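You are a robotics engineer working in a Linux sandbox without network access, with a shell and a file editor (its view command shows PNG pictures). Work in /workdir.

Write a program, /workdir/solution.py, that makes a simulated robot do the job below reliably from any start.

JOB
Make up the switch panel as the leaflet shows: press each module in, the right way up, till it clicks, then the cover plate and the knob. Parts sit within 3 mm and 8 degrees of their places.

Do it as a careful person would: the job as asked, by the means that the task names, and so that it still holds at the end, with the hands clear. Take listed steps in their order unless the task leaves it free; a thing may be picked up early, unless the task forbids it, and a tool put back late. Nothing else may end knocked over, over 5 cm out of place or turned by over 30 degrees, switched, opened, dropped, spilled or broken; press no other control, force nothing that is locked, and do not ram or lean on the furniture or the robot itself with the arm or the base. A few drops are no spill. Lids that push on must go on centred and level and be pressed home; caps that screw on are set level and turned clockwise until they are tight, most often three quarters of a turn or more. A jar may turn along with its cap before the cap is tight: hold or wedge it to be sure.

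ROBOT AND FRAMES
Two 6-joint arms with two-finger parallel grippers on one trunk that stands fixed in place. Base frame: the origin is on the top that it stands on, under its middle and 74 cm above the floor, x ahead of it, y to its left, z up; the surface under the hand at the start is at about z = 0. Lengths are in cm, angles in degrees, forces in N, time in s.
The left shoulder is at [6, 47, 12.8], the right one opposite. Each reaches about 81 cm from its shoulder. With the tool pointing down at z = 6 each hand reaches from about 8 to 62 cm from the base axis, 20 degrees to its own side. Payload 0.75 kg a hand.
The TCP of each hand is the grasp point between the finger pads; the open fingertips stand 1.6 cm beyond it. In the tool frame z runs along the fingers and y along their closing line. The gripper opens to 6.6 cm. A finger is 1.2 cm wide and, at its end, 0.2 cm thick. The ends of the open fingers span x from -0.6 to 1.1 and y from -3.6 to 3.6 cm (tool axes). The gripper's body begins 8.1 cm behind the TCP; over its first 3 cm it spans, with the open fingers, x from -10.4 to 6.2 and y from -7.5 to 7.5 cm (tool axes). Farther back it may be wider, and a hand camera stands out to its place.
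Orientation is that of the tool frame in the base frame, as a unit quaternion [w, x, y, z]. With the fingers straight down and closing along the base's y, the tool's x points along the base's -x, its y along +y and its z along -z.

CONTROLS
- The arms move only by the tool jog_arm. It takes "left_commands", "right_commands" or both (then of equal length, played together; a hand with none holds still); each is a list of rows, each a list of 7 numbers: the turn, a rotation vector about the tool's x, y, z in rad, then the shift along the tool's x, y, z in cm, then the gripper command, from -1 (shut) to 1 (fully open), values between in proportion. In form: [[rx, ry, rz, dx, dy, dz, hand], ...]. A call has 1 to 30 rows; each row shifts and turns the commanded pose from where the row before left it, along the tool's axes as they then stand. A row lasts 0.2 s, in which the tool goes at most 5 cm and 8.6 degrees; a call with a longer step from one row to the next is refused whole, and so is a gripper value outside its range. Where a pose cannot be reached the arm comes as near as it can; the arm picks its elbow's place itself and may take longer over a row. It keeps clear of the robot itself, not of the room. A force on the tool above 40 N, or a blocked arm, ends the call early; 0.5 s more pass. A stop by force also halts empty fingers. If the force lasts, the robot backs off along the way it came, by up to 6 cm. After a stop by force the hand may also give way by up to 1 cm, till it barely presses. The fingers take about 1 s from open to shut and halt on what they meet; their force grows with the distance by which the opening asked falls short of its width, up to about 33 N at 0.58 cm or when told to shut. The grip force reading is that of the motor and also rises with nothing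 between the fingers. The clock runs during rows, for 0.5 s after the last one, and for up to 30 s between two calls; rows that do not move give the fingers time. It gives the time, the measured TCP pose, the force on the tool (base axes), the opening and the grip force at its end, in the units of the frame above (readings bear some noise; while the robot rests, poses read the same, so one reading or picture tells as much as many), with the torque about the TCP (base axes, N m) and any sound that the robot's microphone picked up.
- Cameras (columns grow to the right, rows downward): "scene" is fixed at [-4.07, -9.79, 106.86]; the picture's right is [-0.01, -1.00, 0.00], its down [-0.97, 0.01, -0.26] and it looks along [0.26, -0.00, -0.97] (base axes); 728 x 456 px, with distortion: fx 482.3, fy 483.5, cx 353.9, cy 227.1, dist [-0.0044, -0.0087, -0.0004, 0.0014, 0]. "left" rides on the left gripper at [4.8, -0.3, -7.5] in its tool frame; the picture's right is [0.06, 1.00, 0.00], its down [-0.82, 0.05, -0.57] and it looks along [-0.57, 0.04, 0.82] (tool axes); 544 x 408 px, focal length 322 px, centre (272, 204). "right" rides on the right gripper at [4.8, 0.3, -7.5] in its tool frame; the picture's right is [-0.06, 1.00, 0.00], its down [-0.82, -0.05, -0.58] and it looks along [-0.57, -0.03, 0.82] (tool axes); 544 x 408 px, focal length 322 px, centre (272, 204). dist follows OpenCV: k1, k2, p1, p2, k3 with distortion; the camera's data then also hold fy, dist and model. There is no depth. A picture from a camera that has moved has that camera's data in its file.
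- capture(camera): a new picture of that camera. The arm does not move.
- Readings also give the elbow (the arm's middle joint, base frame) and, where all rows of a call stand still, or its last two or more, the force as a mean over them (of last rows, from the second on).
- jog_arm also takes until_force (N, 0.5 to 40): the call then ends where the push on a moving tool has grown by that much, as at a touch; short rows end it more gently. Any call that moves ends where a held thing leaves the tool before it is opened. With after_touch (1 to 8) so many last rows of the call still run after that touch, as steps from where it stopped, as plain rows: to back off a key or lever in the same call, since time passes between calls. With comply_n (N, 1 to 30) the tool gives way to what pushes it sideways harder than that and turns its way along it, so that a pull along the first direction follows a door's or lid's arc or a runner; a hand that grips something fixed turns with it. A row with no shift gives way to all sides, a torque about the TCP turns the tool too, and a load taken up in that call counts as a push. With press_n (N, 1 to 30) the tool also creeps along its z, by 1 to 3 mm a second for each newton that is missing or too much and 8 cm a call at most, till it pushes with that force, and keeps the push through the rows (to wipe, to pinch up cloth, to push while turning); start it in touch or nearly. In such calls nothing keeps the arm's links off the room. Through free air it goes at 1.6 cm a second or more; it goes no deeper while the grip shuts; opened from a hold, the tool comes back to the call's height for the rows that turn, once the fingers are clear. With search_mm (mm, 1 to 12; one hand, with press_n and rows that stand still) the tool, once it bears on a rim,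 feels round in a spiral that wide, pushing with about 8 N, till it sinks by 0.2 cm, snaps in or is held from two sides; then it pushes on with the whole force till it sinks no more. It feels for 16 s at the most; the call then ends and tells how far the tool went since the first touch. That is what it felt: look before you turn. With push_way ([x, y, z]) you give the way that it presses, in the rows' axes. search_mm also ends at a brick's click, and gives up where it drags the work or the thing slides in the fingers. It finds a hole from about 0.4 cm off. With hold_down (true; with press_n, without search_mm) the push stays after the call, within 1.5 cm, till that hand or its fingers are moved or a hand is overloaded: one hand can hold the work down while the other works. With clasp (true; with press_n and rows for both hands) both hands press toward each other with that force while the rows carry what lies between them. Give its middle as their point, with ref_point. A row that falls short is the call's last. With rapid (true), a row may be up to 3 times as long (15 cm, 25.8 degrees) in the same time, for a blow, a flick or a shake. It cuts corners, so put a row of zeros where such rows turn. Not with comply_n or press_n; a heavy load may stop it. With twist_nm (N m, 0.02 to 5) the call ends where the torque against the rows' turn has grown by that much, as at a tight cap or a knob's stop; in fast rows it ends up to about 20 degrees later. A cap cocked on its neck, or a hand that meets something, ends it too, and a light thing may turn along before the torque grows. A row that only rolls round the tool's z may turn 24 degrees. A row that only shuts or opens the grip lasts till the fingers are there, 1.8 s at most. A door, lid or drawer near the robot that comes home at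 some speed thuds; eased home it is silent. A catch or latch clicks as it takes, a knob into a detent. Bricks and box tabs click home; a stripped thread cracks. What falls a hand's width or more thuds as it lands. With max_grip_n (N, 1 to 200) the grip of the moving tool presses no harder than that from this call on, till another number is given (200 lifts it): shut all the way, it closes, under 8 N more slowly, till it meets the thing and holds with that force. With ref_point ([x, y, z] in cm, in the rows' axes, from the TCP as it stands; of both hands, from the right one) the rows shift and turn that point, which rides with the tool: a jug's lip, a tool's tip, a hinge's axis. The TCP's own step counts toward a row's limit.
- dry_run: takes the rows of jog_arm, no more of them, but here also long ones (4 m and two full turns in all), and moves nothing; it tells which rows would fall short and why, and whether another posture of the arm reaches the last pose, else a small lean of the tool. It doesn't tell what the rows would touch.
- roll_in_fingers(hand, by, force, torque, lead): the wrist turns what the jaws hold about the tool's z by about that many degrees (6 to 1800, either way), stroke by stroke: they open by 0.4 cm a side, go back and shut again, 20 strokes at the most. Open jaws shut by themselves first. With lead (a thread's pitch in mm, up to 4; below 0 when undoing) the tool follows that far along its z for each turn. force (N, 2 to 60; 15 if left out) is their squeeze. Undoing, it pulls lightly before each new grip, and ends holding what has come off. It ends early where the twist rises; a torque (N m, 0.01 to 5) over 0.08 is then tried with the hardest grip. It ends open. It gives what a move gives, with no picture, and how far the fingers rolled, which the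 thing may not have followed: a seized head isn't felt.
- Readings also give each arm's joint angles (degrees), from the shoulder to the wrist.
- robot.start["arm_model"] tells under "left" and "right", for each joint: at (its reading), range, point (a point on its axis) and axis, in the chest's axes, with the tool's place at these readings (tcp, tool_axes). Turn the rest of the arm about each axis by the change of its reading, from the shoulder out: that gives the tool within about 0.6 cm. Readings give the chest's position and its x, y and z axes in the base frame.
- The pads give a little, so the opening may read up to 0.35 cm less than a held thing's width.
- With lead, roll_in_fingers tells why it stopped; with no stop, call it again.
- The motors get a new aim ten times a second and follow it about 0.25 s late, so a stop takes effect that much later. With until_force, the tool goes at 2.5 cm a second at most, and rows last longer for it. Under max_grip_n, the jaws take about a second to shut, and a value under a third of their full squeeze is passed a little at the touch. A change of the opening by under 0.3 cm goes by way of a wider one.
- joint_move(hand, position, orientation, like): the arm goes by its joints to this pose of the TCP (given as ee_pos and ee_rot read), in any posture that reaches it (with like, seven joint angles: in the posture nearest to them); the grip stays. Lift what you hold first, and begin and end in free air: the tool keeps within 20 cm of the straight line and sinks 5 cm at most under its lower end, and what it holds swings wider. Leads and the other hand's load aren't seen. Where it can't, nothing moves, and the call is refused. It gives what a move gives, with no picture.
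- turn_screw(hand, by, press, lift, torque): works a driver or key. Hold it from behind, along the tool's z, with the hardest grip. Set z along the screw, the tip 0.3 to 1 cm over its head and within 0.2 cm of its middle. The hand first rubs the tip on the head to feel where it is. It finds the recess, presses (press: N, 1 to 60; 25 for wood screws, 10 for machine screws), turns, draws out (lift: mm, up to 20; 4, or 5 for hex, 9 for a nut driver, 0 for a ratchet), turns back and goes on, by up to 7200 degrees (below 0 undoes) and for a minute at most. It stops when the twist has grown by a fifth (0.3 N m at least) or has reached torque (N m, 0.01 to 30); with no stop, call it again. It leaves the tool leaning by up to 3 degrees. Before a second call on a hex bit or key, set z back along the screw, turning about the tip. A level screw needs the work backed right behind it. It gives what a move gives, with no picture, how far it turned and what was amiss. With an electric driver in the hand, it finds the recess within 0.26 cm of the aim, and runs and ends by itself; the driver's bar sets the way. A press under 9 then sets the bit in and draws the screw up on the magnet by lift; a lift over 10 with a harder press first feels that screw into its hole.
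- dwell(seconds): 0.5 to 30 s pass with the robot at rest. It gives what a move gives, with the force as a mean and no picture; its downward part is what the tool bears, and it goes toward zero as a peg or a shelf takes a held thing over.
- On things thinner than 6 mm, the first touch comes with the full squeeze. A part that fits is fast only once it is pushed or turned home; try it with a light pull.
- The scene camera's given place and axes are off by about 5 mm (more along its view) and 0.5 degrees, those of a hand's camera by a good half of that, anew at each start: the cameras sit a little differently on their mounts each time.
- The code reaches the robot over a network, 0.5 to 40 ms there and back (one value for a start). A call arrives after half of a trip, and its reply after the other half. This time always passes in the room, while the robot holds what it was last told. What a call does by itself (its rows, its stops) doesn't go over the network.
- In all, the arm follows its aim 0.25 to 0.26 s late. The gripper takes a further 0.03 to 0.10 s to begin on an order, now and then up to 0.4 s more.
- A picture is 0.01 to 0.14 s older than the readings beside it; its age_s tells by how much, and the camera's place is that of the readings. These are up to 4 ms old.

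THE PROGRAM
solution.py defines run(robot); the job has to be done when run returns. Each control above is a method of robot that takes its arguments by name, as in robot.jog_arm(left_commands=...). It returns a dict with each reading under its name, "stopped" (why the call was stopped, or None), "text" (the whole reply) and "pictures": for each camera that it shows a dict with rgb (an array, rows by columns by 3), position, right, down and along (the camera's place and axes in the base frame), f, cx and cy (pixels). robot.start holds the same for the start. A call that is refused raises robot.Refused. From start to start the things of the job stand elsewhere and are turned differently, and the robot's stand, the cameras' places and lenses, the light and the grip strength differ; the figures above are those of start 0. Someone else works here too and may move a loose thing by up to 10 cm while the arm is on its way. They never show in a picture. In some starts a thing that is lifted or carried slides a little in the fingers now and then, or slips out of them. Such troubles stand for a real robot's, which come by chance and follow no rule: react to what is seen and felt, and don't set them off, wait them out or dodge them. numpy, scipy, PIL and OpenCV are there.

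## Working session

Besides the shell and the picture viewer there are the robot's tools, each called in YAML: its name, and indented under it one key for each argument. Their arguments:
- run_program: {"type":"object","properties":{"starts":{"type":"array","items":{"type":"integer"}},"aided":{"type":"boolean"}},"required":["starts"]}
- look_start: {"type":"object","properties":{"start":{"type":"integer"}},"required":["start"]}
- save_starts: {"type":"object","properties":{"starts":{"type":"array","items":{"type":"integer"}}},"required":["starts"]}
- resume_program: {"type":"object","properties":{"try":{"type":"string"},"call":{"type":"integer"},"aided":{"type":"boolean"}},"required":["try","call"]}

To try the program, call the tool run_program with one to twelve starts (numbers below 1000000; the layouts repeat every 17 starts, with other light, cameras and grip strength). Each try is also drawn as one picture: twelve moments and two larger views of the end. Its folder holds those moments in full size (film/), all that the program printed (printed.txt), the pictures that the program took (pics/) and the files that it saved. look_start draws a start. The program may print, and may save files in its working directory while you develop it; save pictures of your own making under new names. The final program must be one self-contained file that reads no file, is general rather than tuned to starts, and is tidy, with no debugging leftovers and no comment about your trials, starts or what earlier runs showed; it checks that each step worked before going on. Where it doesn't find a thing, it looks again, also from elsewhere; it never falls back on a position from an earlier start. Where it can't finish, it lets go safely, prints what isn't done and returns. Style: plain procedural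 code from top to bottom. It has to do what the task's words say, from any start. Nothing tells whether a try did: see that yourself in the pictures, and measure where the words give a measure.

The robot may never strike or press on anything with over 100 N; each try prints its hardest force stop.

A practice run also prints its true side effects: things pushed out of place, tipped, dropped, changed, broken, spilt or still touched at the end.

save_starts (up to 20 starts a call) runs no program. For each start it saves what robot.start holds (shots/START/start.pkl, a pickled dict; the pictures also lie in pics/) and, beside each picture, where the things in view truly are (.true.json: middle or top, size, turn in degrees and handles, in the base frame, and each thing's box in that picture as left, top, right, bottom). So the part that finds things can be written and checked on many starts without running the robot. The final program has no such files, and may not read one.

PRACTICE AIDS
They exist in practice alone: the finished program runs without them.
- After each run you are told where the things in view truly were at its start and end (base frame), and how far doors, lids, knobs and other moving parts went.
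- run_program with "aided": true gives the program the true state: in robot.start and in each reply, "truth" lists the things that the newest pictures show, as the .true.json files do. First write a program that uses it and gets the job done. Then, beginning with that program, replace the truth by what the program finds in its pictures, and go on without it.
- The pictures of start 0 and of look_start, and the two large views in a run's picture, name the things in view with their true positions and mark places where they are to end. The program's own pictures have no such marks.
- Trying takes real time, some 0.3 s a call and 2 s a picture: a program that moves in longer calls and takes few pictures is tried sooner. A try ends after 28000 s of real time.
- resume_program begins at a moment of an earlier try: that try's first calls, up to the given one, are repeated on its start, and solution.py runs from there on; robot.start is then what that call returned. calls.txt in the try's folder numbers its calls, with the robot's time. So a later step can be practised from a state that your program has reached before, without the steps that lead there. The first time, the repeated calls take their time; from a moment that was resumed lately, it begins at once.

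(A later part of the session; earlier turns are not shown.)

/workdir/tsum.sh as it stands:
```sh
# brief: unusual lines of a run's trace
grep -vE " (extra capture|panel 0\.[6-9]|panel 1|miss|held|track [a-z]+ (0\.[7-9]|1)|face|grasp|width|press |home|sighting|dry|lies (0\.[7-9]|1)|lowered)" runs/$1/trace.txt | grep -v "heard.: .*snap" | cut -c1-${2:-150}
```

run_program:
  starts: [210,100,267,202,274,228,223,235,203,207,259,232]
  aided: true

```text
start 210: the program ran to its end; ended at 1194 s after 875 calls; force stops 0; side effects: none; picture: runs/037_start210/film.png
truly, at the start (base frame, cm): plain rocker module middle [12.0, -7.4, 1.7], turned 130.0 degrees; plain rocker module middle [28.7, 13.6, 1.7], turned 91.0 degrees; plain rocker module middle [41.4, 7.6, 1.7], turned 160.0 degrees; red-lit rocker module middle [17.2, -29.5, 1.8], turned -28.0 degrees; blank module middle [16.1, 7.8, 1.5], turned -148.0 degrees; fan regulator module middle [41.6, -5.0, 2.1], turned 156.0 degrees; black charger module middle [23.8, 8.5, 1.5], turned 58.0 degrees; amber lamp module middle [18.8, -36.3, 1.7], turned -25.0 degrees; red-lit rocker module middle [14.0, 1.5, 1.8], turned -115.0 degrees; socket module middle [31.6, 5.1, 1.5], turned -93.0 degrees; red-lit rocker module middle [19.4, -57.0, 1.8], turned 48.0 degrees; socket module middle [53.3, 7.5, 1.5], turned 71.0 degrees; grey regulator knob middle [26.6, 26.7, 0.8], turned 115.0 degrees; white cover plate middle [35.4, -46.7, 2.0], turned -88.0 degrees; leaflet middle [56.5, -19.1, 13.3], turned -89.0 degrees; beech plate rest middle [35.4, -46.7, 0.8], turned -88.0 degrees
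truly, at the end (base frame, cm): plain rocker module middle [31.2, -9.4, 4.7], turned -90.0 degrees; plain rocker module middle [31.2, -7.1, 4.8], turned -90.0 degrees; plain rocker module middle [31.2, -11.6, 4.7], turned -90.0 degrees; plain rocker module middle [31.2, -13.9, 4.8], turned -90.0 degrees; red-lit rocker module middle [23.9, -11.6, 4.9], turned -90.0 degrees; blank module middle [31.1, -18.4, 4.6], turned -90.0 degrees; fan regulator module middle [31.1, -21.8, 5.1], turned -90.0 degrees; black charger module middle [23.9, -7.1, 4.5], turned -90.0 degrees; amber lamp module middle [23.9, -9.4, 4.7], turned -90.0 degrees; red-lit rocker module middle [31.2, -16.1, 4.8], turned -90.0 degrees; socket module middle [23.8, -15.0, 4.5], turned -90.0 degrees; red-lit rocker module middle [23.9, -18.4, 4.8], turned -90.0 degrees; socket module middle [23.9, -21.7, 4.5], turned -90.0 degrees; grey regulator knob middle [31.1, -21.8, 6.9], turned -12.0 degrees; white cover plate middle [27.5, -15.0, 5.6], turned -90.0 degrees; beech plate rest middle [35.4, -46.7, 0.8], turned -88.0 degrees
wall 1642 cpu 83 sim 1194 calls 875

start 100: the program ran to its end; ended at 2213 s after 1114 calls; force stops 0; side effects: none; picture: runs/037_start100/film.png
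truly, at the start (base frame, cm): plain rocker module middle [12.2, 21.7, 1.7], turned -60.0 degrees; plain rocker module middle [9.8, -20.3, 1.7], turned -20.0 degrees; plain rocker module middle [27.7, 43.3, 1.7], turned 76.0 degrees; plain rocker module middle [28.3, 35.8, 1.7], turned -106.0 degrees; red-lit rocker module middle [23.7, -10.5, 1.8], turned -38.0 degrees; blank module middle [23.8, 29.6, 1.5], turned -66.0 degrees; fan regulator module middle [40.5, 23.3, 2.1], turned -27.0 degrees; black charger module middle [31.6, 31.0, 1.5], turned -89.0 degrees; amber lamp module middle [20.7, -19.9, 1.7], turned 159.0 degrees; red-lit rocker module middle [24.8, 24.1, 1.8], turned 59.0 degrees; socket module middle [32.9, 23.6, 1.5], turned -128.0 degrees; socket module middle [47.1, 32.9, 1.5], turned 130.0 degrees; grey regulator knob middle [9.6, 35.8, 0.8], turned 5.0 degrees; white cover plate middle [35.8, -27.6, 2.0], turned -87.0 degrees; beech plate rest middle [35.8, -27.6, 0.8], turned -87.0 degrees
truly, at the end (base frame, cm): plain rocker module middle [31.2, 10.6, 4.8], turned -90.0 degrees; plain rocker module middle [31.2, 6.1, 4.7], turned -90.0 degrees; plain rocker module middle [31.2, 12.9, 4.7], turned -90.0 degrees; plain rocker module middle [31.2, 8.4, 4.7], turned -90.0 degrees; red-lit rocker module middle [23.9, 8.4, 4.8], turned -90.0 degrees; blank module middle [31.2, 1.6, 4.5], turned -90.0 degrees; fan regulator module middle [31.1, -1.7, 5.1], turned -90.0 degrees; black charger module middle [23.9, 12.9, 4.5], turned -90.0 degrees; amber lamp module middle [23.9, 10.6, 4.7], turned 90.0 degrees; red-lit rocker module middle [31.2, 3.9, 4.8], turned -90.0 degrees; socket module middle [23.9, 5.0, 4.5], turned -90.0 degrees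; red-lit rocker module middle [23.9, 1.6, 4.8], turned -90.0 degrees; socket module middle [23.9, -1.8, 4.5], turned -90.0 degrees; grey regulator knob middle [31.1, -1.7, 6.9], turned -86.0 degrees; white cover plate middle [27.5, 5.0, 5.6], turned -90.0 degrees; beech plate rest middle [35.8, -27.6, 0.8], turned -87.0 degrees
wall 2743 cpu 295 sim 2212 calls 1114

start 267: the program ran to its end; ended at 1140 s after 790 calls; force stops 0; side effects: none; picture: runs/037_start267/film.png
truly, at the start (base frame, cm): plain rocker module middle [19.5, 23.7, 1.7], turned -26.0 degrees; plain rocker module middle [6.5, -15.4, 1.7], turned -51.0 degrees; plain rocker module middle [20.4, 39.9, 1.7], turned -81.0 degrees; plain rocker module middle [32.6, 27.6, 1.7], turned -113.0 degrees; red-lit rocker module middle [3.2, -8.9, 1.8], turned -48.0 degrees; blank module middle [3.8, 30.3, 1.5], turned -13.0 degrees; fan regulator module middle [32.7, 8.9, 2.1], turned -18.0 degrees; black charger module middle [21.6, 31.7, 1.5], turned -81.0 degrees; amber lamp module middle [7.9, -31.5, 1.7], turned 10.0 degrees; red-lit rocker module middle [11.9, 23.9, 1.8], turned 64.0 degrees; socket module middle [32.8, 18.5, 1.5], turned -124.0 degrees; red-lit rocker module middle [-3.6, -33.7, 1.8], turned 54.0 degrees; socket module middle [28.2, 33.4, 1.5], turned -178.0 degrees; grey regulator knob middle [29.6, 39.9, 0.8], turned -26.0 degrees; white cover plate middle [25.1, -21.4, 2.0], turned -71.0 degrees; beech plate rest middle [25.1, -21.4, 0.8], turned -71.0 degrees
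truly, at the end (base frame, cm): plain rocker module middle [21.2, 12.9, 4.8], turned -90.0 degrees; plain rocker module middle [21.2, 8.4, 4.8], turned -90.0 degrees; plain rocker module middle [21.2, 6.1, 4.8], turned -90.0 degrees; plain rocker module middle [21.2, 10.6, 4.7], turned -90.0 degrees; red-lit rocker module middle [13.9, 8.4, 4.8], turned -90.0 degrees; blank module middle [21.2, 1.6, 4.5], turned -90.0 degrees; fan regulator module middle [21.1, -1.8, 5.1], turned -90.0 degrees; black charger module middle [13.9, 12.9, 4.5], turned -90.0 degrees; amber lamp module middle [13.9, 10.6, 4.7], turned 90.0 degrees; red-lit rocker module middle [21.1, 3.9, 4.9], turned -90.0 degrees; socket module middle [13.8, -1.8, 4.5], turned -90.0 degrees; red-lit rocker module middle [13.9, 1.6, 4.8], turned -90.0 degrees; socket module middle [13.9, 5.0, 4.5], turned -90.0 degrees; grey regulator knob middle [21.2, -1.8, 6.9], turned -169.0 degrees; white cover plate middle [17.5, 5.0, 5.6], turned -90.0 degrees; beech plate rest middle [25.1, -21.4, 0.8], turned -71.0 degrees
wall 1544 cpu 80 sim 1140 calls 790

start 202: the program ran to its end; ended at 2534 s after 1140 calls; force stops 0; side effects: none; picture: runs/037_start202/film.png
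truly, at the start (base frame, cm): plain rocker module middle [12.2, 21.7, 1.7], turned -60.0 degrees; plain rocker module middle [9.8, -20.3, 1.7], turned -20.0 degrees; plain rocker module middle [27.7, 43.3, 1.7], turned 76.0 degrees; plain rocker module middle [28.3, 35.8, 1.7], turned -106.0 degrees; red-lit rocker module middle [23.7, -10.5, 1.8], turned -38.0 degrees; blank module middle [23.8, 29.6, 1.5], turned -66.0 degrees; fan regulator module middle [40.5, 23.3, 2.1], turned -27.0 degrees; black charger module middle [31.6, 31.0, 1.5], turned -89.0 degrees; amber lamp module middle [20.7, -19.9, 1.7], turned 159.0 degrees; red-lit rocker module middle [24.8, 24.1, 1.8], turned 59.0 degrees; socket module middle [32.9, 23.6, 1.5], turned -128.0 degrees; red-lit rocker module middle [18.6, -38.4, 1.8], turned 119.0 degrees; socket module middle [47.1, 32.9, 1.5], turned 130.0 degrees; grey regulator knob middle [9.6, 35.8, 0.8], turned 5.0 degrees; white cover plate middle [35.8, -27.6, 2.0], turned -87.0 degrees; beech plate rest middle [35.8, -27.6, 0.8], turned -87.0 degrees
truly, at the end (base frame, cm): plain rocker module middle [31.2, 12.9, 4.9], turned -90.0 degrees; plain rocker module middle [31.1, 8.4, 4.8], turned -90.0 degrees; plain rocker module middle [31.2, 6.1, 4.7], turned -90.0 degrees; plain rocker module middle [31.2, 10.6, 4.7], turned -89.0 degrees; red-lit rocker module middle [23.9, 8.4, 4.8], turned -90.0 degrees; blank module middle [31.2, 1.6, 4.5], turned -90.0 degrees; fan regulator module middle [31.1, -1.7, 5.1], turned -90.0 degrees; black charger module middle [23.9, 12.9, 4.6], turned -90.0 degrees; amber lamp module middle [23.9, 10.6, 4.7], turned 90.0 degrees; red-lit rocker module middle [31.2, 3.9, 4.8], turned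 -91.0 degrees; socket module middle [23.8, 5.0, 4.5], turned -90.0 degrees; red-lit rocker module middle [23.9, 1.6, 4.8], turned -90.0 degrees; socket module middle [23.9, -1.7, 4.5], turned -90.0 degrees; grey regulator knob middle [31.1, -1.8, 6.9], turned -115.0 degrees; white cover plate middle [27.5, 5.0, 5.6], turned -90.0 degrees; beech plate rest middle [35.8, -27.6, 0.8], turned -87.0 degrees
wall 3208 cpu 555 sim 2534 calls 1140

start 274: the program ran to its end; ended at 954 s after 559 calls; force stops 0; side effects: none; picture: runs/037_start274/film.png
truly, at the start (base frame, cm): plain rocker module middle [29.6, 11.6, 1.7], turned 100.0 degrees; plain rocker module middle [18.3, -29.1, 1.7], turned -2.0 degrees; plain rocker module middle [43.1, 30.2, 1.7], turned -61.0 degrees; plain rocker module middle [47.2, 22.4, 1.7], turned 64.0 degrees; red-lit rocker module middle [15.5, -18.9, 1.8], turned 93.0 degrees; blank module middle [28.8, 29.1, 1.5], turned 110.0 degrees; fan regulator module middle [39.3, 19.7, 2.1], turned -145.0 degrees; black charger module middle [20.7, 21.0, 1.5], turned -106.0 degrees; amber lamp module middle [7.0, -31.3, 1.7], turned -104.0 degrees; red-lit rocker module middle [8.9, 12.7, 1.8], turned -169.0 degrees; socket module middle [38.8, 11.6, 1.5], turned -101.0 degrees; red-lit rocker module middle [22.6, -41.3, 1.8], turned -69.0 degrees; socket module middle [56.6, 22.8, 1.5], turned 129.0 degrees; grey regulator knob middle [29.1, 21.2, 0.8], turned 100.0 degrees; white cover plate middle [36.2, -33.1, 2.0], turned -100.0 degrees; beech plate rest middle [36.2, -33.1, 0.8], turned -100.0 degrees
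truly, at the end (base frame, cm): plain rocker module middle [31.2, -3.9, 4.8], turned -90.0 degrees; plain rocker module middle [31.2, -1.6, 4.7], turned -90.0 degrees; plain rocker module middle [31.2, 0.6, 4.7], turned -90.0 degrees; plain rocker module middle [31.2, 2.9, 4.7], turned -90.0 degrees; red-lit rocker module middle [31.2, -6.1, 4.8], turned -90.0 degrees; blank module middle [31.2, -8.4, 4.5], turned 90.0 degrees; fan regulator module middle [31.1, -11.8, 5.1], turned -90.0 degrees; black charger module middle [23.9, 2.9, 4.5], turned -90.0 degrees; amber lamp module middle [23.9, 0.6, 4.7], turned -90.0 degrees; red-lit rocker module middle [23.8, -1.6, 4.8], turned -90.0 degrees; socket module middle [23.8, -5.0, 4.5], turned -90.0 degrees; red-lit rocker module middle [23.9, -8.4, 4.8], turned -90.0 degrees; socket module middle [23.9, -11.7, 4.5], turned -90.0 degrees; grey regulator knob middle [31.1, -11.8, 6.9], turned 9.0 degrees; white cover plate middle [27.5, -5.0, 5.6], turned -90.0 degrees; beech plate rest middle [36.2, -33.1, 0.8], turned -100.0 degrees
wall 1357 cpu 49 sim 954 calls 559

start 228: the program ran to its end; ended at 2605 s after 1056 calls; force stops 0; side effects: none; picture: runs/037_start228/film.png
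truly, at the start (base frame, cm): plain rocker module middle [12.9, 0.8, 1.7], turned 22.0 degrees; plain rocker module middle [4.6, -27.6, 1.7], turned -43.0 degrees; plain rocker module middle [28.6, 25.1, 1.7], turned 47.0 degrees; plain rocker module middle [48.0, 16.9, 1.7], turned -79.0 degrees; red-lit rocker module middle [14.8, -28.0, 1.8], turned -41.0 degrees; blank module middle [28.9, 14.2, 1.5], turned -127.0 degrees; fan regulator module middle [38.4, 5.9, 2.1], turned 176.0 degrees; black charger module middle [35.4, 18.4, 1.5], turned 69.0 degrees; amber lamp module middle [21.3, -33.3, 1.7], turned 157.0 degrees; red-lit rocker module middle [18.3, 14.2, 1.8], turned -171.0 degrees; socket module middle [30.5, 8.0, 1.5], turned -94.0 degrees; red-lit rocker module middle [22.1, -52.3, 1.8], turned -85.0 degrees; socket module middle [37.7, 25.5, 1.5], turned 98.0 degrees; grey regulator knob middle [20.8, 24.8, 0.8], turned 110.0 degrees; white cover plate middle [34.8, -36.8, 2.0], turned -96.0 degrees; leaflet middle [58.2, -14.8, 13.3], turned -92.0 degrees
truly, at the end (base frame, cm): plain rocker module middle [31.2, -4.4, 4.8], turned -90.0 degrees; plain rocker module middle [31.2, -2.1, 4.8], turned -90.0 degrees; plain rocker module middle [31.2, -8.9, 4.8], turned -90.0 degrees; plain rocker module middle [31.2, -6.6, 4.7], turned -90.0 degrees; red-lit rocker module middle [31.2, -11.1, 4.8], turned -90.0 degrees; blank module middle [31.2, -13.4, 4.5], turned -90.0 degrees; fan regulator module middle [31.2, -16.8, 5.1], turned -90.0 degrees; black charger module middle [23.9, -2.1, 4.5], turned -90.0 degrees; amber lamp module middle [23.9, -4.4, 4.7], turned 90.0 degrees; red-lit rocker module middle [23.9, -6.6, 4.8], turned -90.0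 degrees; socket module middle [23.8, -10.0, 4.5], turned -91.0 degrees; red-lit rocker module middle [23.9, -13.4, 4.8], turned -90.0 degrees; socket module middle [23.8, -16.7, 4.5], turned -90.0 degrees; grey regulator knob middle [20.8, 24.8, 0.8], turned 110.0 degrees; white cover plate middle [34.8, -36.8, 2.0], turned -96.0 degrees; beech plate rest middle [34.8, -36.8, 0.8], turned -96.0 degrees
limit"]: raise RuntimeError("practice limit")
                                      ^^^^^^^^^^^^^^^^^^^^^^^^^^^^^^^^^^^^
RuntimeError: practice limit

wall 3198 cpu 531 sim 2605 calls 1056

start 223: the program ran to its end; ended at 1002 s after 582 calls; force stops 0; side effects: none; picture: runs/037_start223/film.png
truly, at the start (base frame, cm): plain rocker module middle [29.6, 11.6, 1.7], turned 100.0 degrees; plain rocker module middle [18.3, -29.1, 1.7], turned -2.0 degrees; plain rocker module middle [43.1, 30.2, 1.7], turned -61.0 degrees; plain rocker module middle [47.2, 22.4, 1.7], turned 64.0 degrees; red-lit rocker module middle [15.5, -18.9, 1.8], turned 93.0 degrees; blank module middle [28.8, 29.1, 1.5], turned 110.0 degrees; fan regulator module middle [39.3, 19.7, 2.1], turned -145.0 degrees; black charger module middle [20.7, 21.0, 1.5], turned -106.0 degrees; amber lamp module middle [7.0, -31.3, 1.7], turned -104.0 degrees; red-lit rocker module middle [8.9, 12.7, 1.8], turned -169.0 degrees; socket module middle [38.8, 11.6, 1.5], turned -101.0 degrees; red-lit rocker module middle [22.6, -41.3, 1.8], turned -69.0 degrees; socket module middle [56.6, 22.8, 1.5], turned 129.0 degrees; grey regulator knob middle [29.1, 21.2, 0.8], turned 100.0 degrees; white cover plate middle [36.2, -33.1, 2.0], turned -100.0 degrees; beech plate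 rest middle [36.2, -33.1, 0.8], turned -100.0 degrees
truly, at the end (base frame, cm): plain rocker module middle [31.2, -3.9, 4.8], turned -90.0 degrees; plain rocker module middle [31.2, -1.6, 4.7], turned -90.0 degrees; plain rocker module middle [31.2, 2.9, 4.7], turned -90.0 degrees; plain rocker module middle [31.2, 0.6, 4.8], turned -90.0 degrees; red-lit rocker module middle [31.2, -6.1, 4.8], turned -90.0 degrees; blank module middle [31.2, -8.4, 4.5], turned 90.0 degrees; fan regulator module middle [31.1, -11.8, 5.1], turned -90.0 degrees; black charger module middle [23.9, 2.9, 4.6], turned -90.0 degrees; amber lamp module middle [23.9, 0.6, 4.7], turned -90.0 degrees; red-lit rocker module middle [23.9, -1.6, 4.8], turned -90.0 degrees; socket module middle [23.8, -5.0, 4.5], turned -90.0 degrees; red-lit rocker module middle [23.9, -8.4, 4.9], turned -90.0 degrees; socket module middle [23.9, -11.7, 4.5], turned -90.0 degrees; grey regulator knob middle [31.1, -11.8, 6.9], turned 10.0 degrees; white cover plate middle [27.5, -5.0, 5.6], turned -90.0 degrees; beech plate rest middle [36.2, -33.1, 0.8], turned -100.0 degrees
wall 1406 cpu 56 sim 1002 calls 582

start 235: the program ran to its end; ended at 1035 s after 595 calls; force stops 0; side effects: none; picture: runs/037_start235/film.png
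truly, at the start (base frame, cm): plain rocker module middle [0.8, 14.1, 1.7], turned 57.0 degrees; plain rocker module middle [26.0, -12.0, 1.7], turned -11.0 degrees; plain rocker module middle [31.7, 40.6, 1.7], turned 96.0 degrees; plain rocker module middle [50.8, 25.5, 1.7], turned -83.0 degrees; red-lit rocker module middle [12.1, -3.0, 1.8], turned -83.0 degrees; blank module middle [7.4, 21.7, 1.5], turned 110.0 degrees; fan regulator module middle [46.8, 16.6, 2.1], turned -93.0 degrees; black charger module middle [29.4, 32.2, 1.5], turned -66.0 degrees; amber lamp module middle [12.6, -14.6, 1.7], turned 118.0 degrees; red-lit rocker module middle [20.4, 26.1, 1.8], turned -177.0 degrees; socket module middle [30.7, 22.8, 1.5], turned -105.0 degrees; red-lit rocker module middle [22.2, -30.3, 1.8], turned -123.0 degrees; socket module middle [46.8, 37.4, 1.5], turned 51.0 degrees; grey regulator knob middle [19.7, 34.7, 0.8], turned 167.0 degrees; white cover plate middle [38.3, -20.2, 2.0], turned -95.0 degrees; beech plate rest middle [38.3, -20.2, 0.8], turned -95.0 degrees
truly, at the end (base frame, cm): plain rocker module middle [31.2, 8.4, 4.9], turned -90.0 degrees; plain rocker module middle [31.2, 10.6, 4.7], turned -90.0 degrees; plain rocker module middle [31.2, 6.1, 4.7], turned -90.0 degrees; plain rocker module middle [31.2, 12.9, 4.7], turned -90.0 degrees; red-lit rocker module middle [23.9, 8.4, 4.8], turned -90.0 degrees; blank module middle [31.2, 1.6, 4.5], turned 90.0 degrees; fan regulator module middle [31.1, -1.7, 5.1], turned -90.0 degrees; black charger module middle [23.9, 12.9, 4.5], turned -90.0 degrees; amber lamp module middle [23.9, 10.6, 4.8], turned 90.0 degrees; red-lit rocker module middle [31.2, 3.9, 4.8], turned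 -90.0 degrees; socket module middle [23.8, 5.0, 4.5], turned -90.0 degrees; red-lit rocker module middle [23.9, 1.6, 4.8], turned -90.0 degrees; socket module middle [23.8, -1.8, 4.5], turned -90.0 degrees; grey regulator knob middle [31.1, -1.7, 6.9], turned 107.0 degrees; white cover plate middle [27.5, 5.0, 5.6], turned -90.0 degrees; beech plate rest middle [38.3, -20.2, 0.8], turned -95.0 degrees
wall 1464 cpu 68 sim 1035 calls 595

start 203: the program ran to its end; ended at 1030 s after 785 calls; force stops 0; side effects: none; picture: runs/037_start203/film.png
truly, at the start (base frame, cm): plain rocker module middle [6.2, 9.2, 1.7], turned 44.0 degrees; plain rocker module middle [21.8, -33.3, 1.7], turned 126.0 degrees; plain rocker module middle [16.7, 22.5, 1.7], turned -57.0 degrees; plain rocker module middle [41.4, 10.1, 1.7], turned -121.0 degrees; red-lit rocker module middle [8.0, -18.5, 1.8], turned 23.0 degrees; blank module middle [23.0, 31.3, 1.5], turned 62.0 degrees; fan regulator module middle [42.6, -6.2, 2.1], turned -76.0 degrees; black charger module middle [42.7, 20.6, 1.5], turned 14.0 degrees; amber lamp module middle [5.4, -33.3, 1.7], turned 67.0 degrees; red-lit rocker module middle [27.3, 21.3, 1.8], turned 16.0 degrees; socket module middle [26.8, 12.1, 1.5], turned 8.0 degrees; red-lit rocker module middle [20.6, -45.4, 1.8], turned 63.0 degrees; socket module middle [33.9, 32.5, 1.5], turned 78.0 degrees; grey regulator knob middle [11.7, 34.3, 0.8], turned 39.0 degrees; white cover plate middle [37.9, -33.9, 2.0], turned -101.0 degrees; leaflet middle [62.3, -2.8, 13.3], turned -90.0 degrees
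truly, at the end (base frame, cm): plain rocker module middle [31.2, -3.9, 4.8], turned -90.0 degrees; plain rocker module middle [31.2, -1.6, 4.8], turned -90.0 degrees; plain rocker module middle [31.2, 0.6, 4.7], turned -90.0 degrees; plain rocker module middle [31.2, 2.9, 4.8], turned -90.0 degrees; red-lit rocker module middle [31.2, -6.1, 4.9], turned -91.0 degrees; blank module middle [31.2, -8.4, 4.6], turned 90.0 degrees; fan regulator module middle [31.2, -11.8, 5.1], turned -90.0 degrees; black charger module middle [23.9, 2.9, 4.5], turned -90.0 degrees; amber lamp module middle [23.9, 0.6, 4.7], turned -90.0 degrees; red-lit rocker module middle [23.9, -1.7, 4.8], turned -90.0 degrees; socket module middle [23.9, -11.7, 4.5], turned -90.0 degrees; red-lit rocker module middle [23.9, -8.4, 4.8], turned -90.0 degrees; socket module middle [23.8, -5.0, 4.5], turned -90.0 degrees; grey regulator knob middle [31.1, -11.8, 6.9], turned 77.0 degrees; white cover plate middle [27.5, -5.0, 5.6], turned -90.0 degrees; beech plate rest middle [37.9, -33.9, 0.8], turned -101.0 degrees
wall 1466 cpu 50 sim 1030 calls 785

start 207: the program ran to its end; ended at 914 s after 552 calls; force stops 0; side effects: none; picture: runs/037_start207/film.png
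truly, at the start (base frame, cm): plain rocker module middle [11.7, 18.4, 1.7], turned 100.0 degrees; plain rocker module middle [14.6, -16.4, 1.7], turned 141.0 degrees; plain rocker module middle [32.0, 43.6, 1.7], turned -99.0 degrees; plain rocker module middle [40.0, 30.2, 1.7], turned -90.0 degrees; red-lit rocker module middle [12.6, -4.6, 1.8], turned 33.0 degrees; blank module middle [24.0, 37.0, 1.5], turned 117.0 degrees; fan regulator module middle [43.7, 22.0, 2.1], turned -87.0 degrees; black charger module middle [29.9, 30.4, 1.5], turned -96.0 degrees; amber lamp module middle [16.5, -24.9, 1.7], turned -40.0 degrees; red-lit rocker module middle [17.2, 25.0, 1.8], turned -159.0 degrees; socket module middle [36.5, 23.1, 1.5], turned -87.0 degrees; red-lit rocker module middle [15.5, -31.8, 1.8], turned 44.0 degrees; socket module middle [41.1, 39.6, 1.5], turned -136.0 degrees; grey regulator knob middle [17.6, 32.3, 0.8], turned -48.0 degrees; white cover plate middle [35.1, -25.9, 2.0], turned -100.0 degrees; beech plate rest middle [35.1, -25.9, 0.8], turned -100.0 degrees
truly, at the end (base frame, cm): plain rocker module middle [31.2, 6.1, 4.7], turned -90.0 degrees; plain rocker module middle [31.2, 8.4, 4.8], turned -90.0 degrees; plain rocker module middle [31.2, 10.6, 4.8], turned -90.0 degrees; plain rocker module middle [31.2, 12.9, 4.7], turned -90.0 degrees; red-lit rocker module middle [23.9, 8.4, 4.8], turned -90.0 degrees; blank module middle [31.2, 1.6, 4.5], turned 90.0 degrees; fan regulator module middle [31.1, -1.7, 5.1], turned -90.0 degrees; black charger module middle [23.9, 12.9, 4.5], turned -90.0 degrees; amber lamp module middle [23.9, 10.6, 4.7], turned -90.0 degrees; red-lit rocker module middle [31.2, 3.9, 4.8], turned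 -90.0 degrees; socket module middle [23.8, 5.0, 4.5], turned -90.0 degrees; red-lit rocker module middle [23.9, 1.6, 4.8], turned -90.0 degrees; socket module middle [23.8, -1.7, 4.5], turned -90.0 degrees; grey regulator knob middle [31.1, -1.7, 6.9], turned 13.0 degrees; white cover plate middle [27.5, 5.0, 5.6], turned -90.0 degrees; beech plate rest middle [35.1, -25.9, 0.8], turned -100.0 degrees
wall 1313 cpu 50 sim 914 calls 552

start 259: the program ran to its end; ended at 1237 s after 728 calls; force stops 0; side effects: none; picture: runs/037_start259/film.png
truly, at the start (base frame, cm): plain rocker module middle [17.4, 8.0, 1.7], turned 1.0 degrees; plain rocker module middle [24.3, -25.3, 1.7], turned 111.0 degrees; plain rocker module middle [32.6, 24.7, 1.7], turned 92.0 degrees; plain rocker module middle [39.5, 16.2, 1.7], turned 83.0 degrees; red-lit rocker module middle [11.7, -20.6, 1.8], turned -166.0 degrees; blank module middle [22.9, 32.2, 1.5], turned 18.0 degrees; fan regulator module middle [42.6, 5.9, 2.1], turned 106.0 degrees; black charger module middle [21.9, 21.0, 1.5], turned -97.0 degrees; amber lamp module middle [19.0, -40.7, 1.7], turned -141.0 degrees; red-lit rocker module middle [6.7, 10.8, 1.8], turned 65.0 degrees; socket module middle [31.2, 13.7, 1.5], turned -96.0 degrees; red-lit rocker module middle [28.5, -49.8, 1.8], turned 25.0 degrees; socket module middle [42.0, 26.1, 1.5], turned 158.0 degrees; grey regulator knob middle [29.7, 29.2, 0.8], turned 107.0 degrees; white cover plate middle [37.6, -33.4, 2.0], turned -88.0 degrees; leaflet middle [60.3, -7.1, 13.3], turned -95.0 degrees
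truly, at the end (base frame, cm): plain rocker module middle [31.2, -3.9, 4.7], turned -90.0 degrees; plain rocker module middle [31.2, -1.6, 4.7], turned -90.0 degrees; plain rocker module middle [31.2, 0.6, 4.7], turned -90.0 degrees; plain rocker module middle [31.2, 2.9, 4.7], turned -90.0 degrees; red-lit rocker module middle [31.2, -6.1, 4.8], turned -90.0 degrees; blank module middle [31.2, -8.4, 4.5], turned -90.0 degrees; fan regulator module middle [31.1, -11.8, 5.1], turned -90.0 degrees; black charger module middle [23.9, 2.9, 4.5], turned -90.0 degrees; amber lamp module middle [23.9, 0.6, 4.7], turned -90.0 degrees; red-lit rocker module middle [23.9, -8.4, 4.8], turned -90.0 degrees; socket module middle [23.9, -5.0, 4.5], turned -90.0 degrees; red-lit rocker module middle [23.9, -1.6, 4.8], turned -90.0 degrees; socket module middle [23.8, -11.7, 4.5], turned -90.0 degrees; grey regulator knob middle [31.1, -11.8, 6.9], turned -7.0 degrees; white cover plate middle [27.5, -5.0, 5.6], turned 90.0 degrees; beech plate rest middle [37.6, -33.4, 0.8], turned -88.0 degrees
wall 1635 cpu 45 sim 1237 calls 728

start 232: the program ran to its end; ended at 906 s after 556 calls; force stops 0; side effects: none; picture: runs/037_start232/film.png
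truly, at the start (base frame, cm): plain rocker module middle [12.9, 21.2, 1.7], turned -103.0 degrees; plain rocker module middle [23.1, -13.7, 1.7], turned 125.0 degrees; plain rocker module middle [35.2, 40.4, 1.7], turned -174.0 degrees; plain rocker module middle [47.1, 31.2, 1.7], turned 112.0 degrees; red-lit rocker module middle [7.9, -4.7, 1.8], turned 11.0 degrees; blank module middle [24.9, 33.0, 1.5], turned -60.0 degrees; fan regulator module middle [41.7, 23.8, 2.1], turned -78.0 degrees; black charger module middle [20.7, 22.8, 1.5], turned -73.0 degrees; amber lamp module middle [9.5, -26.2, 1.7], turned -94.0 degrees; red-lit rocker module middle [11.7, 27.4, 1.8], turned 66.0 degrees; socket module middle [33.7, 20.3, 1.5], turned -168.0 degrees; red-lit rocker module middle [23.7, -34.6, 1.8], turned 37.0 degrees; socket module middle [45.8, 40.6, 1.5], turned -79.0 degrees; grey regulator knob middle [23.1, 39.4, 0.8], turned 154.0 degrees; white cover plate middle [36.6, -18.8, 2.0], turned -93.0 degrees; beech plate rest middle [36.6, -18.8, 0.8], turned -93.0 degrees
truly, at the end (base frame, cm): plain rocker module middle [31.2, 12.9, 4.9], turned -90.0 degrees; plain rocker module middle [31.2, 6.1, 4.8], turned -90.0 degrees; plain rocker module middle [31.2, 10.6, 4.7], turned -91.0 degrees; plain rocker module middle [31.2, 8.4, 4.7], turned -90.0 degrees; red-lit rocker module middle [23.9, 1.6, 4.8], turned -90.0 degrees; blank module middle [31.2, 1.6, 4.5], turned -90.0 degrees; fan regulator module middle [31.1, -1.7, 5.1], turned -90.0 degrees; black charger module middle [23.9, 12.9, 4.5], turned -90.0 degrees; amber lamp module middle [23.9, 10.6, 4.7], turned -90.0 degrees; red-lit rocker module middle [31.2, 3.9, 4.8], turned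 -91.0 degrees; socket module middle [23.9, -1.7, 4.5], turned -90.0 degrees; red-lit rocker module middle [23.9, 8.3, 4.8], turned -90.0 degrees; socket module middle [23.9, 5.0, 4.5], turned -90.0 degrees; grey regulator knob middle [31.1, -1.7, 6.9], turned 9.0 degrees; white cover plate middle [27.5, 5.0, 5.6], turned -90.0 degrees; beech plate rest middle [36.6, -18.8, 0.8], turned -93.0 degrees
wall 1302 cpu 45 sim 906 calls 556
```

```bash
cd /workdir; cat > ts2.sh <<'E'
# trace digest: runs of LOOK FURTHER are collapsed
bash tsum.sh $1 ${2:-140} | grep -vE " plan [a-z]+ [0-9.]+ [a-z]+ " | awk '{ if ($3=="LOOK" && ($6=="look_at"||$6=="search")) {k=$5" "$6; if (k!=last) print; else n++; last=k; l=$0} else { if (n) print "     ... " n " more, last " substr(l,1,70); n=0; last=""; print } } END { if (n) print "     ... " n " more, last " substr(l,1,70) }'
E
for s in 228 100 202; do echo == $s; bash ts2.sh 037_start$s 150 | grep -v "errors" | head -75; done
```

```text
== 228
   6   10.0 frame 0.54 0.99 [  0.    -0.   -89.78  27.68  -9.48   5.15]
  38   95.5 cover 0.55 1.00 [ -0.    -0.03 -95.32  35.18 -37.12   1.61]
  40  102.4 cover 0.55 1.00 [ -0.    -0.03 -95.33  35.19 -37.12   1.61]
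  40  102.4 parts [('cover', 35.0, -37.0), ('plain', 5.0, -28.0), ('socket', 31.0, 8.0), ('socket', 38.0, 25.0), ('regulator', 39.0, 6.0), ('red', 19.
  40  102.4 STEP plain
  47  115.8 track plain 0.67 [-0.08 -0.07 -0.08  0.01 -0.02  0.02]
  73  154.1 STEP plain
  77  160.5 track plain 0.67 [-0.04  0.15  0.08 -0.03  0.    0.03]
 107  208.3 STEP plain
 147  280.4 cover 0.55 1.00 [ -0.    -0.03 -95.33  35.19 -37.12   1.61]
 147  280.4 parts [('cover', 35.0, -37.0), ('socket', 31.0, 8.0), ('regulator', 39.0, 5.0), ('blank', 30.0, 14.0), ('socket', 38.0, 25.0), ('red', 15.
 216  601.6 SLID 0.57 0.89 [ 0.    3.27  0.08  0.06 -0.01 -0.09]
 251  665.7 SLID 0.48 0.79 [-0.03  3.3  -0.09  0.01  0.   -0.08]
 261  679.0 SLID 0.49 0.77 [ 0.07  3.41 -0.05  0.03 -0.   -0.08]
 277  710.3 track plain 0.64 [-0.01  0.28  0.13 -0.03 -0.03  0.03]
 291  734.2 SLID 0.36 0.78 [-3.   -2.68  1.04  0.02  0.02 -0.29]
 306  759.1 track plain 0.68 [-0.02  0.47  0.23 -0.05 -0.02  0.08]
 318  778.2 SLID 0.52 0.77 [-3.1  -2.74  0.71  0.03  0.03 -0.28]
 345  833.6 SLID 0.21 0.72 [ 1.85 11.42 -1.75 -0.03 -0.04 -0.22]
 376  888.7 SLID 0.51 0.76 [-0.06  3.32 -0.19  0.01  0.01 -0.08]
 386  902.2 SLID 0.50 0.79 [ 0.33  3.08 -0.01  0.02 -0.01 -0.09]
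 417  957.5 STEP plain
 439  988.5 STEP red
 478 1046.7 STEP blank
 513 1100.0 STEP regulator
 560 1181.4 STEP charger
 591 1232.5 STEP amber
 626 1287.4 STEP red
 661 1342.5 STEP socket
 689 1378.7 STEP red
 741 1438.8 STEP socket
 786 1515.4 STEP plain
 786 1515.4 LOOK FURTHER plain survey 0
 788 1519.1 cover 0.55 1.00 [ -0.    -0.03 -95.32  35.18 -37.12   1.61]
 788 1519.1 parts [('cover', 35.0, -37.0), ('knob', 22.0, 24.0)]
 788 1519.1 LOOK FURTHER plain survey 45
 791 1524.9 cover 0.56 1.00 [ -0.    -0.03 -95.34  35.19 -37.12   1.61]
 791 1524.9 parts [('cover', 35.0, -37.0), ('knob', 22.0, 24.0)]
 791 1524.9 LOOK FURTHER plain survey -45
 794 1533.9 cover 0.54 1.00 [ -0.    -0.03 -95.35  35.19 -37.12   1.61]
 794 1533.9 parts [('cover', 35.0, -37.0), ('knob', 22.0, 24.0), ('knob', 19.0, 42.0)]
 794 1533.9 LOOK FURTHER plain look_at [19.12 42.28  0.79]
 916 1863.7 LOOK FURTHER plain search [36.   0.   1.5]
     ... 56 more, last 1055 2574.2 LOOK FURTHER plain search [50.  14.   1.5]
1056 2604.6 Traceback (most recent call last):
  File "solution.py", line 2132, in run
    try: _run(_Robot(robot))
         ~~~~^^^^^^^^^^^^^^^
  File "solution.py", line 2081, in run
    step["done"] = do_step(job, step)
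                   ~~~~~~~^^^^^^^^^^^
  File "solution.py", line 2000, in do_step
    if holding or not look_further(job, step["kind"]):
                      ~~~~~~~~~~~~^^^^^^^^^^^^^^^^^^^
  File "solution.py", line 1433, in look_further
    search(job, spot, kind)
    ~~~~~~^^^^^^^^^^^^^^^^^
  File "solution.py", line 1389, in search
    views = [aligned(job, view) for view in look_at(job, spot, 4, 30 if kind == "cover" else 24)]
                                            ~~~~~~~^^^^^^^^^^^^^^^^^^^^^^^^^^^^^^^^^^^^^^^^^^^^^
  File "solution.py", line 1249, in look_at
    if go_to(job, arm, tool, FULL_OPENING):
       ~~~~~^^^^^^^^^^^^^^^^^^^^^^^^^^^^^^
  File "solution.py", line 1027, in go_to
    return all(park(job, other) for other in job["arms"] if other is not arm) and travel(job, arm, goal, opening)
                                                                                  ~~~~~~^^^^^^^^^^^^^^^^^^^^^^^^^
  File "solution.py", line 1015, in travel
    return best[0] > min(wanted, 0.5) and all(follow(arm, leg) for leg in best[1])
                                          ~~~^^^^^^^^^^^^^^^^^^^^^^^^^^^^^^^^^^^^^
  File "solution.py", line 1015, in <genexpr>
    return best[0] > min(wanted, 0.5) and all(follow(arm, leg) for leg in best[1])
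                                              ~~~~~~^^^^^^^^^^
  File "solution.py", line 2127, in follow
    q0, learned, known = arm["q"].copy(), arm["learned"].copy(), arm["aim_known"]; ok = _follow(arm, path, learn, **k); h = arm["hand"]
                                                                                        ~~~~~~~^^^^^^^^^^^^^^^^^^^^^^^
== 100
   6    5.9 frame 0.45 0.86 [  0.    -0.   -89.87  27.83   5.35   5.15]
  39   88.3 cover 0.13 0.68 [  0.    -0.   -86.51  35.93 -27.94   1.6 ]
  41   97.0 cover 0.05 0.00 [  -0.     0.  -156.    28.   -42.8    1.6]
  41   97.0 parts [('amber', 21.0, -20.0), ('blank', 36.0, -20.0), ('socket', 34.0, 24.0), ('regulator', 41.0, 24.0), ('socket', 48.0, 34.0), ('red', 
  41   97.0 LOOK FURTHER cover survey 0
  42   97.0 cover 0.05 0.00 [  -0.     0.  -156.    28.   -42.8    1.6]
  42   97.0 parts [('amber', 21.0, -20.0), ('blank', 36.0, -20.0), ('socket', 34.0, 24.0), ('regulator', 41.0, 24.0), ('socket', 48.0, 34.0), ('red', 
  42   97.0 LOOK FURTHER cover survey 45
  45  106.8 cover 0.11 0.70 [  0.     0.   -86.79  35.8  -27.96   1.6 ]
  45  106.8 parts [('socket', 34.0, 24.0), ('regulator', 41.0, 24.0), ('socket', 48.0, 34.0), ('red', 25.0, 25.0), ('plain', 10.0, -21.0), ('plain', 2
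  45  106.8 LOOK FURTHER cover survey -45
  48  120.0 cover 0.10 1.00 [  0.    -0.   -86.66  36.41 -28.26   1.6 ]
  48  120.0 parts [('amber', 21.0, -20.0), ('regulator', 30.0, -20.0), ('regulator', 37.0, -20.0), ('socket', 34.0, 24.0), ('regulator', 41.0, 24.0), 
  48  120.0 LOOK FURTHER cover look_at [22.   0.   1.5]
  52  133.7 cover 0.55 0.99 [ -0.02  -0.04 -87.86  35.69 -27.83   1.64]
  52  133.7 STEP plain
  86  191.5 STEP plain
 115  231.1 STEP plain
 146  275.8 STEP plain
 177  327.4 STEP red
 207  377.9 STEP blank
 248  440.8 STEP regulator
 256  453.0 SLID 0.39 0.73 [-0.1  -7.89 -0.23 -0.03  0.04  0.16]
 277  483.5 STEP charger
 304  520.0 STEP amber
 337  573.1 STEP red
 369  617.2 STEP socket
 396  658.7 STEP red
 396  658.7 LOOK FURTHER red survey 0
 398  663.6 cover 0.07 0.28 [ -0.01  -0.   -89.59  32.36  10.38   1.59]
 398  663.6 parts [('cover', 36.0, -28.0), ('socket', 48.0, 34.0)]
 398  663.6 LOOK FURTHER red look_at [47.97 33.88  1.68]
 400  667.0 LOOK FURTHER red survey 45
 403  672.4 cover 0.11 0.69 [  0.    -0.   -86.81  35.81 -27.96   1.6 ]
 403  672.4 parts [('cover', 36.0, -28.0), ('socket', 48.0, 34.0)]
 403  672.4 LOOK FURTHER red survey -45
 406  681.9 cover 0.10 1.00 [  0.    -0.   -86.66  36.41 -28.26   1.6 ]
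 406  681.9 parts [('cover', 36.0, -28.0), ('socket', 48.0, 34.0)]
 406  681.9 LOOK FURTHER red look_at [22.   0.   1.5]
     ... 29 more, last  479  865.1 LOOK FURTHER red look_at [ 22.  -42.    1.5]
 618  948.7 STEP socket
 648 1002.8 STEP cover
 665 1030.9 extra jog_arm {'heard': 'pop'}
 799 1237.9 STEP knob
 799 1237.9 LOOK FURTHER knob survey 0
 802 1244.8 parts []
 802 1244.8 LOOK FURTHER knob survey 45
 805 1249.9 parts []
 805 1249.9 LOOK FURTHER knob survey -45
 808 1258.9 parts []
 808 1258.9 LOOK FURTHER knob look_at [22.   0.   1.5]
 917 1538.7 LOOK FURTHER knob search [23.99  9.92  5.26]
     ... 55 more, last 1036 2042.2 LOOK FURTHER knob search [ 8.  14.   1.5]
1047 2090.5 FOUND knob 5.23 0.74 [1.19 5.37 6.85] [ 32.15  36.18 -91.6 ]
1049 2110.2 track knob 0.20 [-0.57  0.34  5.14  0.24 -0.61 -0.16]
== 202
   6    6.4 frame 0.46 1.00 [  0.    -0.   -89.71  29.21   6.17   5.15]
  39   90.6 cover 0.40 0.98 [  0.03  -0.02 -87.15  36.42 -27.92   1.6 ]
  41   98.5 cover 0.28 0.94 [  0.02  -0.02 -86.81  36.49 -27.92   1.6 ]
  41   98.5 parts [('cover', 36.0, -28.0), ('knob', 21.0, -38.0), ('socket', 34.0, 24.0), ('regulator', 41.0, 24.0), ('red', 25.0, 24.0), ('plain', 29
  41   98.5 STEP plain
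  71  144.3 STEP plain
 100  185.5 STEP plain
 157  282.2 STEP plain
 157  282.2 LOOK FURTHER plain survey 0
 159  288.1 cover 0.28 0.97 [  0.02  -0.02 -86.77  36.48 -27.92   1.6 ]
 159  288.1 parts [('cover', 36.0, -28.0), ('knob', 21.0, -38.0), ('knob', 40.0, -48.0), ('red', 25.0, 24.0), ('blank', 24.0, 29.0), ('regulator', 41.
 159  288.1 LOOK FURTHER plain look_at [ 24.27 -10.84   1.7 ]
     ... 3 more, last  166  301.1 LOOK FURTHER plain look_at [24.65 29.5   1.51]
 197  350.7 STEP red
 225  396.5 STEP blank
 255  440.0 STEP regulator
 286  483.7 STEP charger
 318  530.2 STEP amber
 362  602.0 STEP red
 394  647.4 STEP socket
 422  691.6 STEP red
 422  691.6 LOOK FURTHER red survey 0
 424  696.5 cover 0.28 0.96 [  0.02  -0.02 -86.76  36.5  -27.92   1.6 ]
 424  696.5 parts [('cover', 36.0, -28.0), ('knob', 21.0, -38.0), ('knob', 39.0, -48.0)]
 424  696.5 LOOK FURTHER red look_at [ 21.17 -38.12   0.8 ]
 517  705.8 track red 0.61 [ 0.1  -0.24 -0.11  0.05  0.03 -0.04]
 560  775.0 STEP socket
 560  775.0 LOOK FURTHER socket survey 0
 562  780.5 cover 0.28 0.96 [  0.02  -0.02 -86.8   36.48 -27.92   1.6 ]
 562  780.5 parts [('cover', 36.0, -28.0), ('knob', 40.0, -47.0)]
 562  780.5 LOOK FURTHER socket look_at [ 39.94 -47.48   0.82]
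 564  783.1 LOOK FURTHER socket survey 45
 567  788.6 cover 0.36 1.00 [  0.01  -0.01 -87.45  36.36 -27.96   1.6 ]
 567  788.6 parts [('cover', 36.0, -28.0), ('knob', 30.0, -57.0)]
 567  788.6 LOOK FURTHER socket look_at [ 30.32 -56.88   0.82]
 570  795.7 LOOK FURTHER socket survey -45
 573  800.2 cover 0.12 1.00 [  0.01  -0.01 -86.64  36.44 -27.92   1.6 ]
 573  800.2 parts [('cover', 36.0, -28.0)]
 573  800.2 LOOK FURTHER socket look_at [22.   0.   1.5]
     ... 9 more, last  596  846.7 LOOK FURTHER socket look_at [50.  14.   1.5]
 632  903.5 STEP cover
 676  976.8 STEP knob
 676  976.8 LOOK FURTHER knob survey 0
 678  982.7 parts [('knob', 40.0, -48.0)]
 680  985.1 track knob 0.00 [ 2.14 -2.99  0.38  1.09  0.82  0.31]
 680  985.1 LOOK FURTHER knob survey 45
 683  990.9 parts [('knob', 30.0, -57.0)]
 686 1000.0 track knob 0.00 [-2.09  0.35 -4.91 -0.23 -0.79  0.14]
 686 1000.0 LOOK FURTHER knob survey -45
 689 1005.4 parts []
 689 1005.4 LOOK FURTHER knob look_at [22.   0.   1.5]
 798 1273.0 LOOK FURTHER knob search [24.01  9.9   5.22]
     ... 44 more, last  798 1273.0 LOOK FURTHER knob search [24.01  9.9   5.22]
 809 1302.5 FOUND knob 16.12 0.72 [30.43  5.87  6.39] [ 49.88 -49.44  77.61]
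 809 1302.5 FOUND knob 13.43 0.70 [31.2  10.38  6.74] [  -0.04  112.55 -140.02]
 820 1341.4 parts [('knob', 30.0, 7.0), ('knob', 39.0, -47.0)]
 830 1369.5 FOUND knob 11.71 0.71 [30.49  1.63  6.18] [-123.94    5.23   -1.68]
 833 1396.3 track knob 0.00 [-3.88  1.58  0.89 -0.65 -1.45 -0.24]
 833 1396.3 LOOK FURTHER knob survey 0
 835 1402.2 parts [('knob', 30.0, 7.0), ('knob', 30.0, 1.0), ('knob', 40.0, -48.0)]
 837 1409.4 track knob 0.00 [ 2.38 -4.36  4.2   1.56  0.95  0.47]
 837 1409.4 LOOK FURTHER knob look_at [30.43  5.87  6.39]
     ... 1 more, last  840 1421.2 LOOK FURTHER knob look_at [30.49  1.63  6.18]
 842 1426.5 LOOK FURTHER knob survey 45
 845 1435.7 parts [('knob', 30.0, 7.0), ('knob', 30.0, 1.0), ('charger', 32.0, -56.0)]
 845 1435.7 LOOK FURTHER knob look_at [ 31.61 -56.46   1.73]
 848 1447.4 LOOK FURTHER knob survey -45
 851 1455.8 parts [('knob', 30.0, 7.0), ('knob', 30.0, 1.0)]
 851 1455.8 LOOK FURTHER knob look_at [36.  14.   1.5]
 957 1899.1 LOOK FURTHER knob search [24.01  9.9   5.22]
     ... 44 more, last  957 1899.1 LOOK FURTHER knob search [24.01  9.9   5.22]
 968 1940.3 FOUND knob 15.26 0.70 [30.44  5.85  6.35] [ 49.94 -48.94  77.91]
 968 1940.3 LOOK FURTHER knob search [32.01  9.8   5.22]
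 978 1985.2 FOUND knob 16.73 0.73 [24.75 10.56  7.82] [   2.28  103.74 -145.51]
 981 2014.3 track knob 0.45 [-0.14  2.01 -1.78 -0.35 -0.16 -0.12]
```

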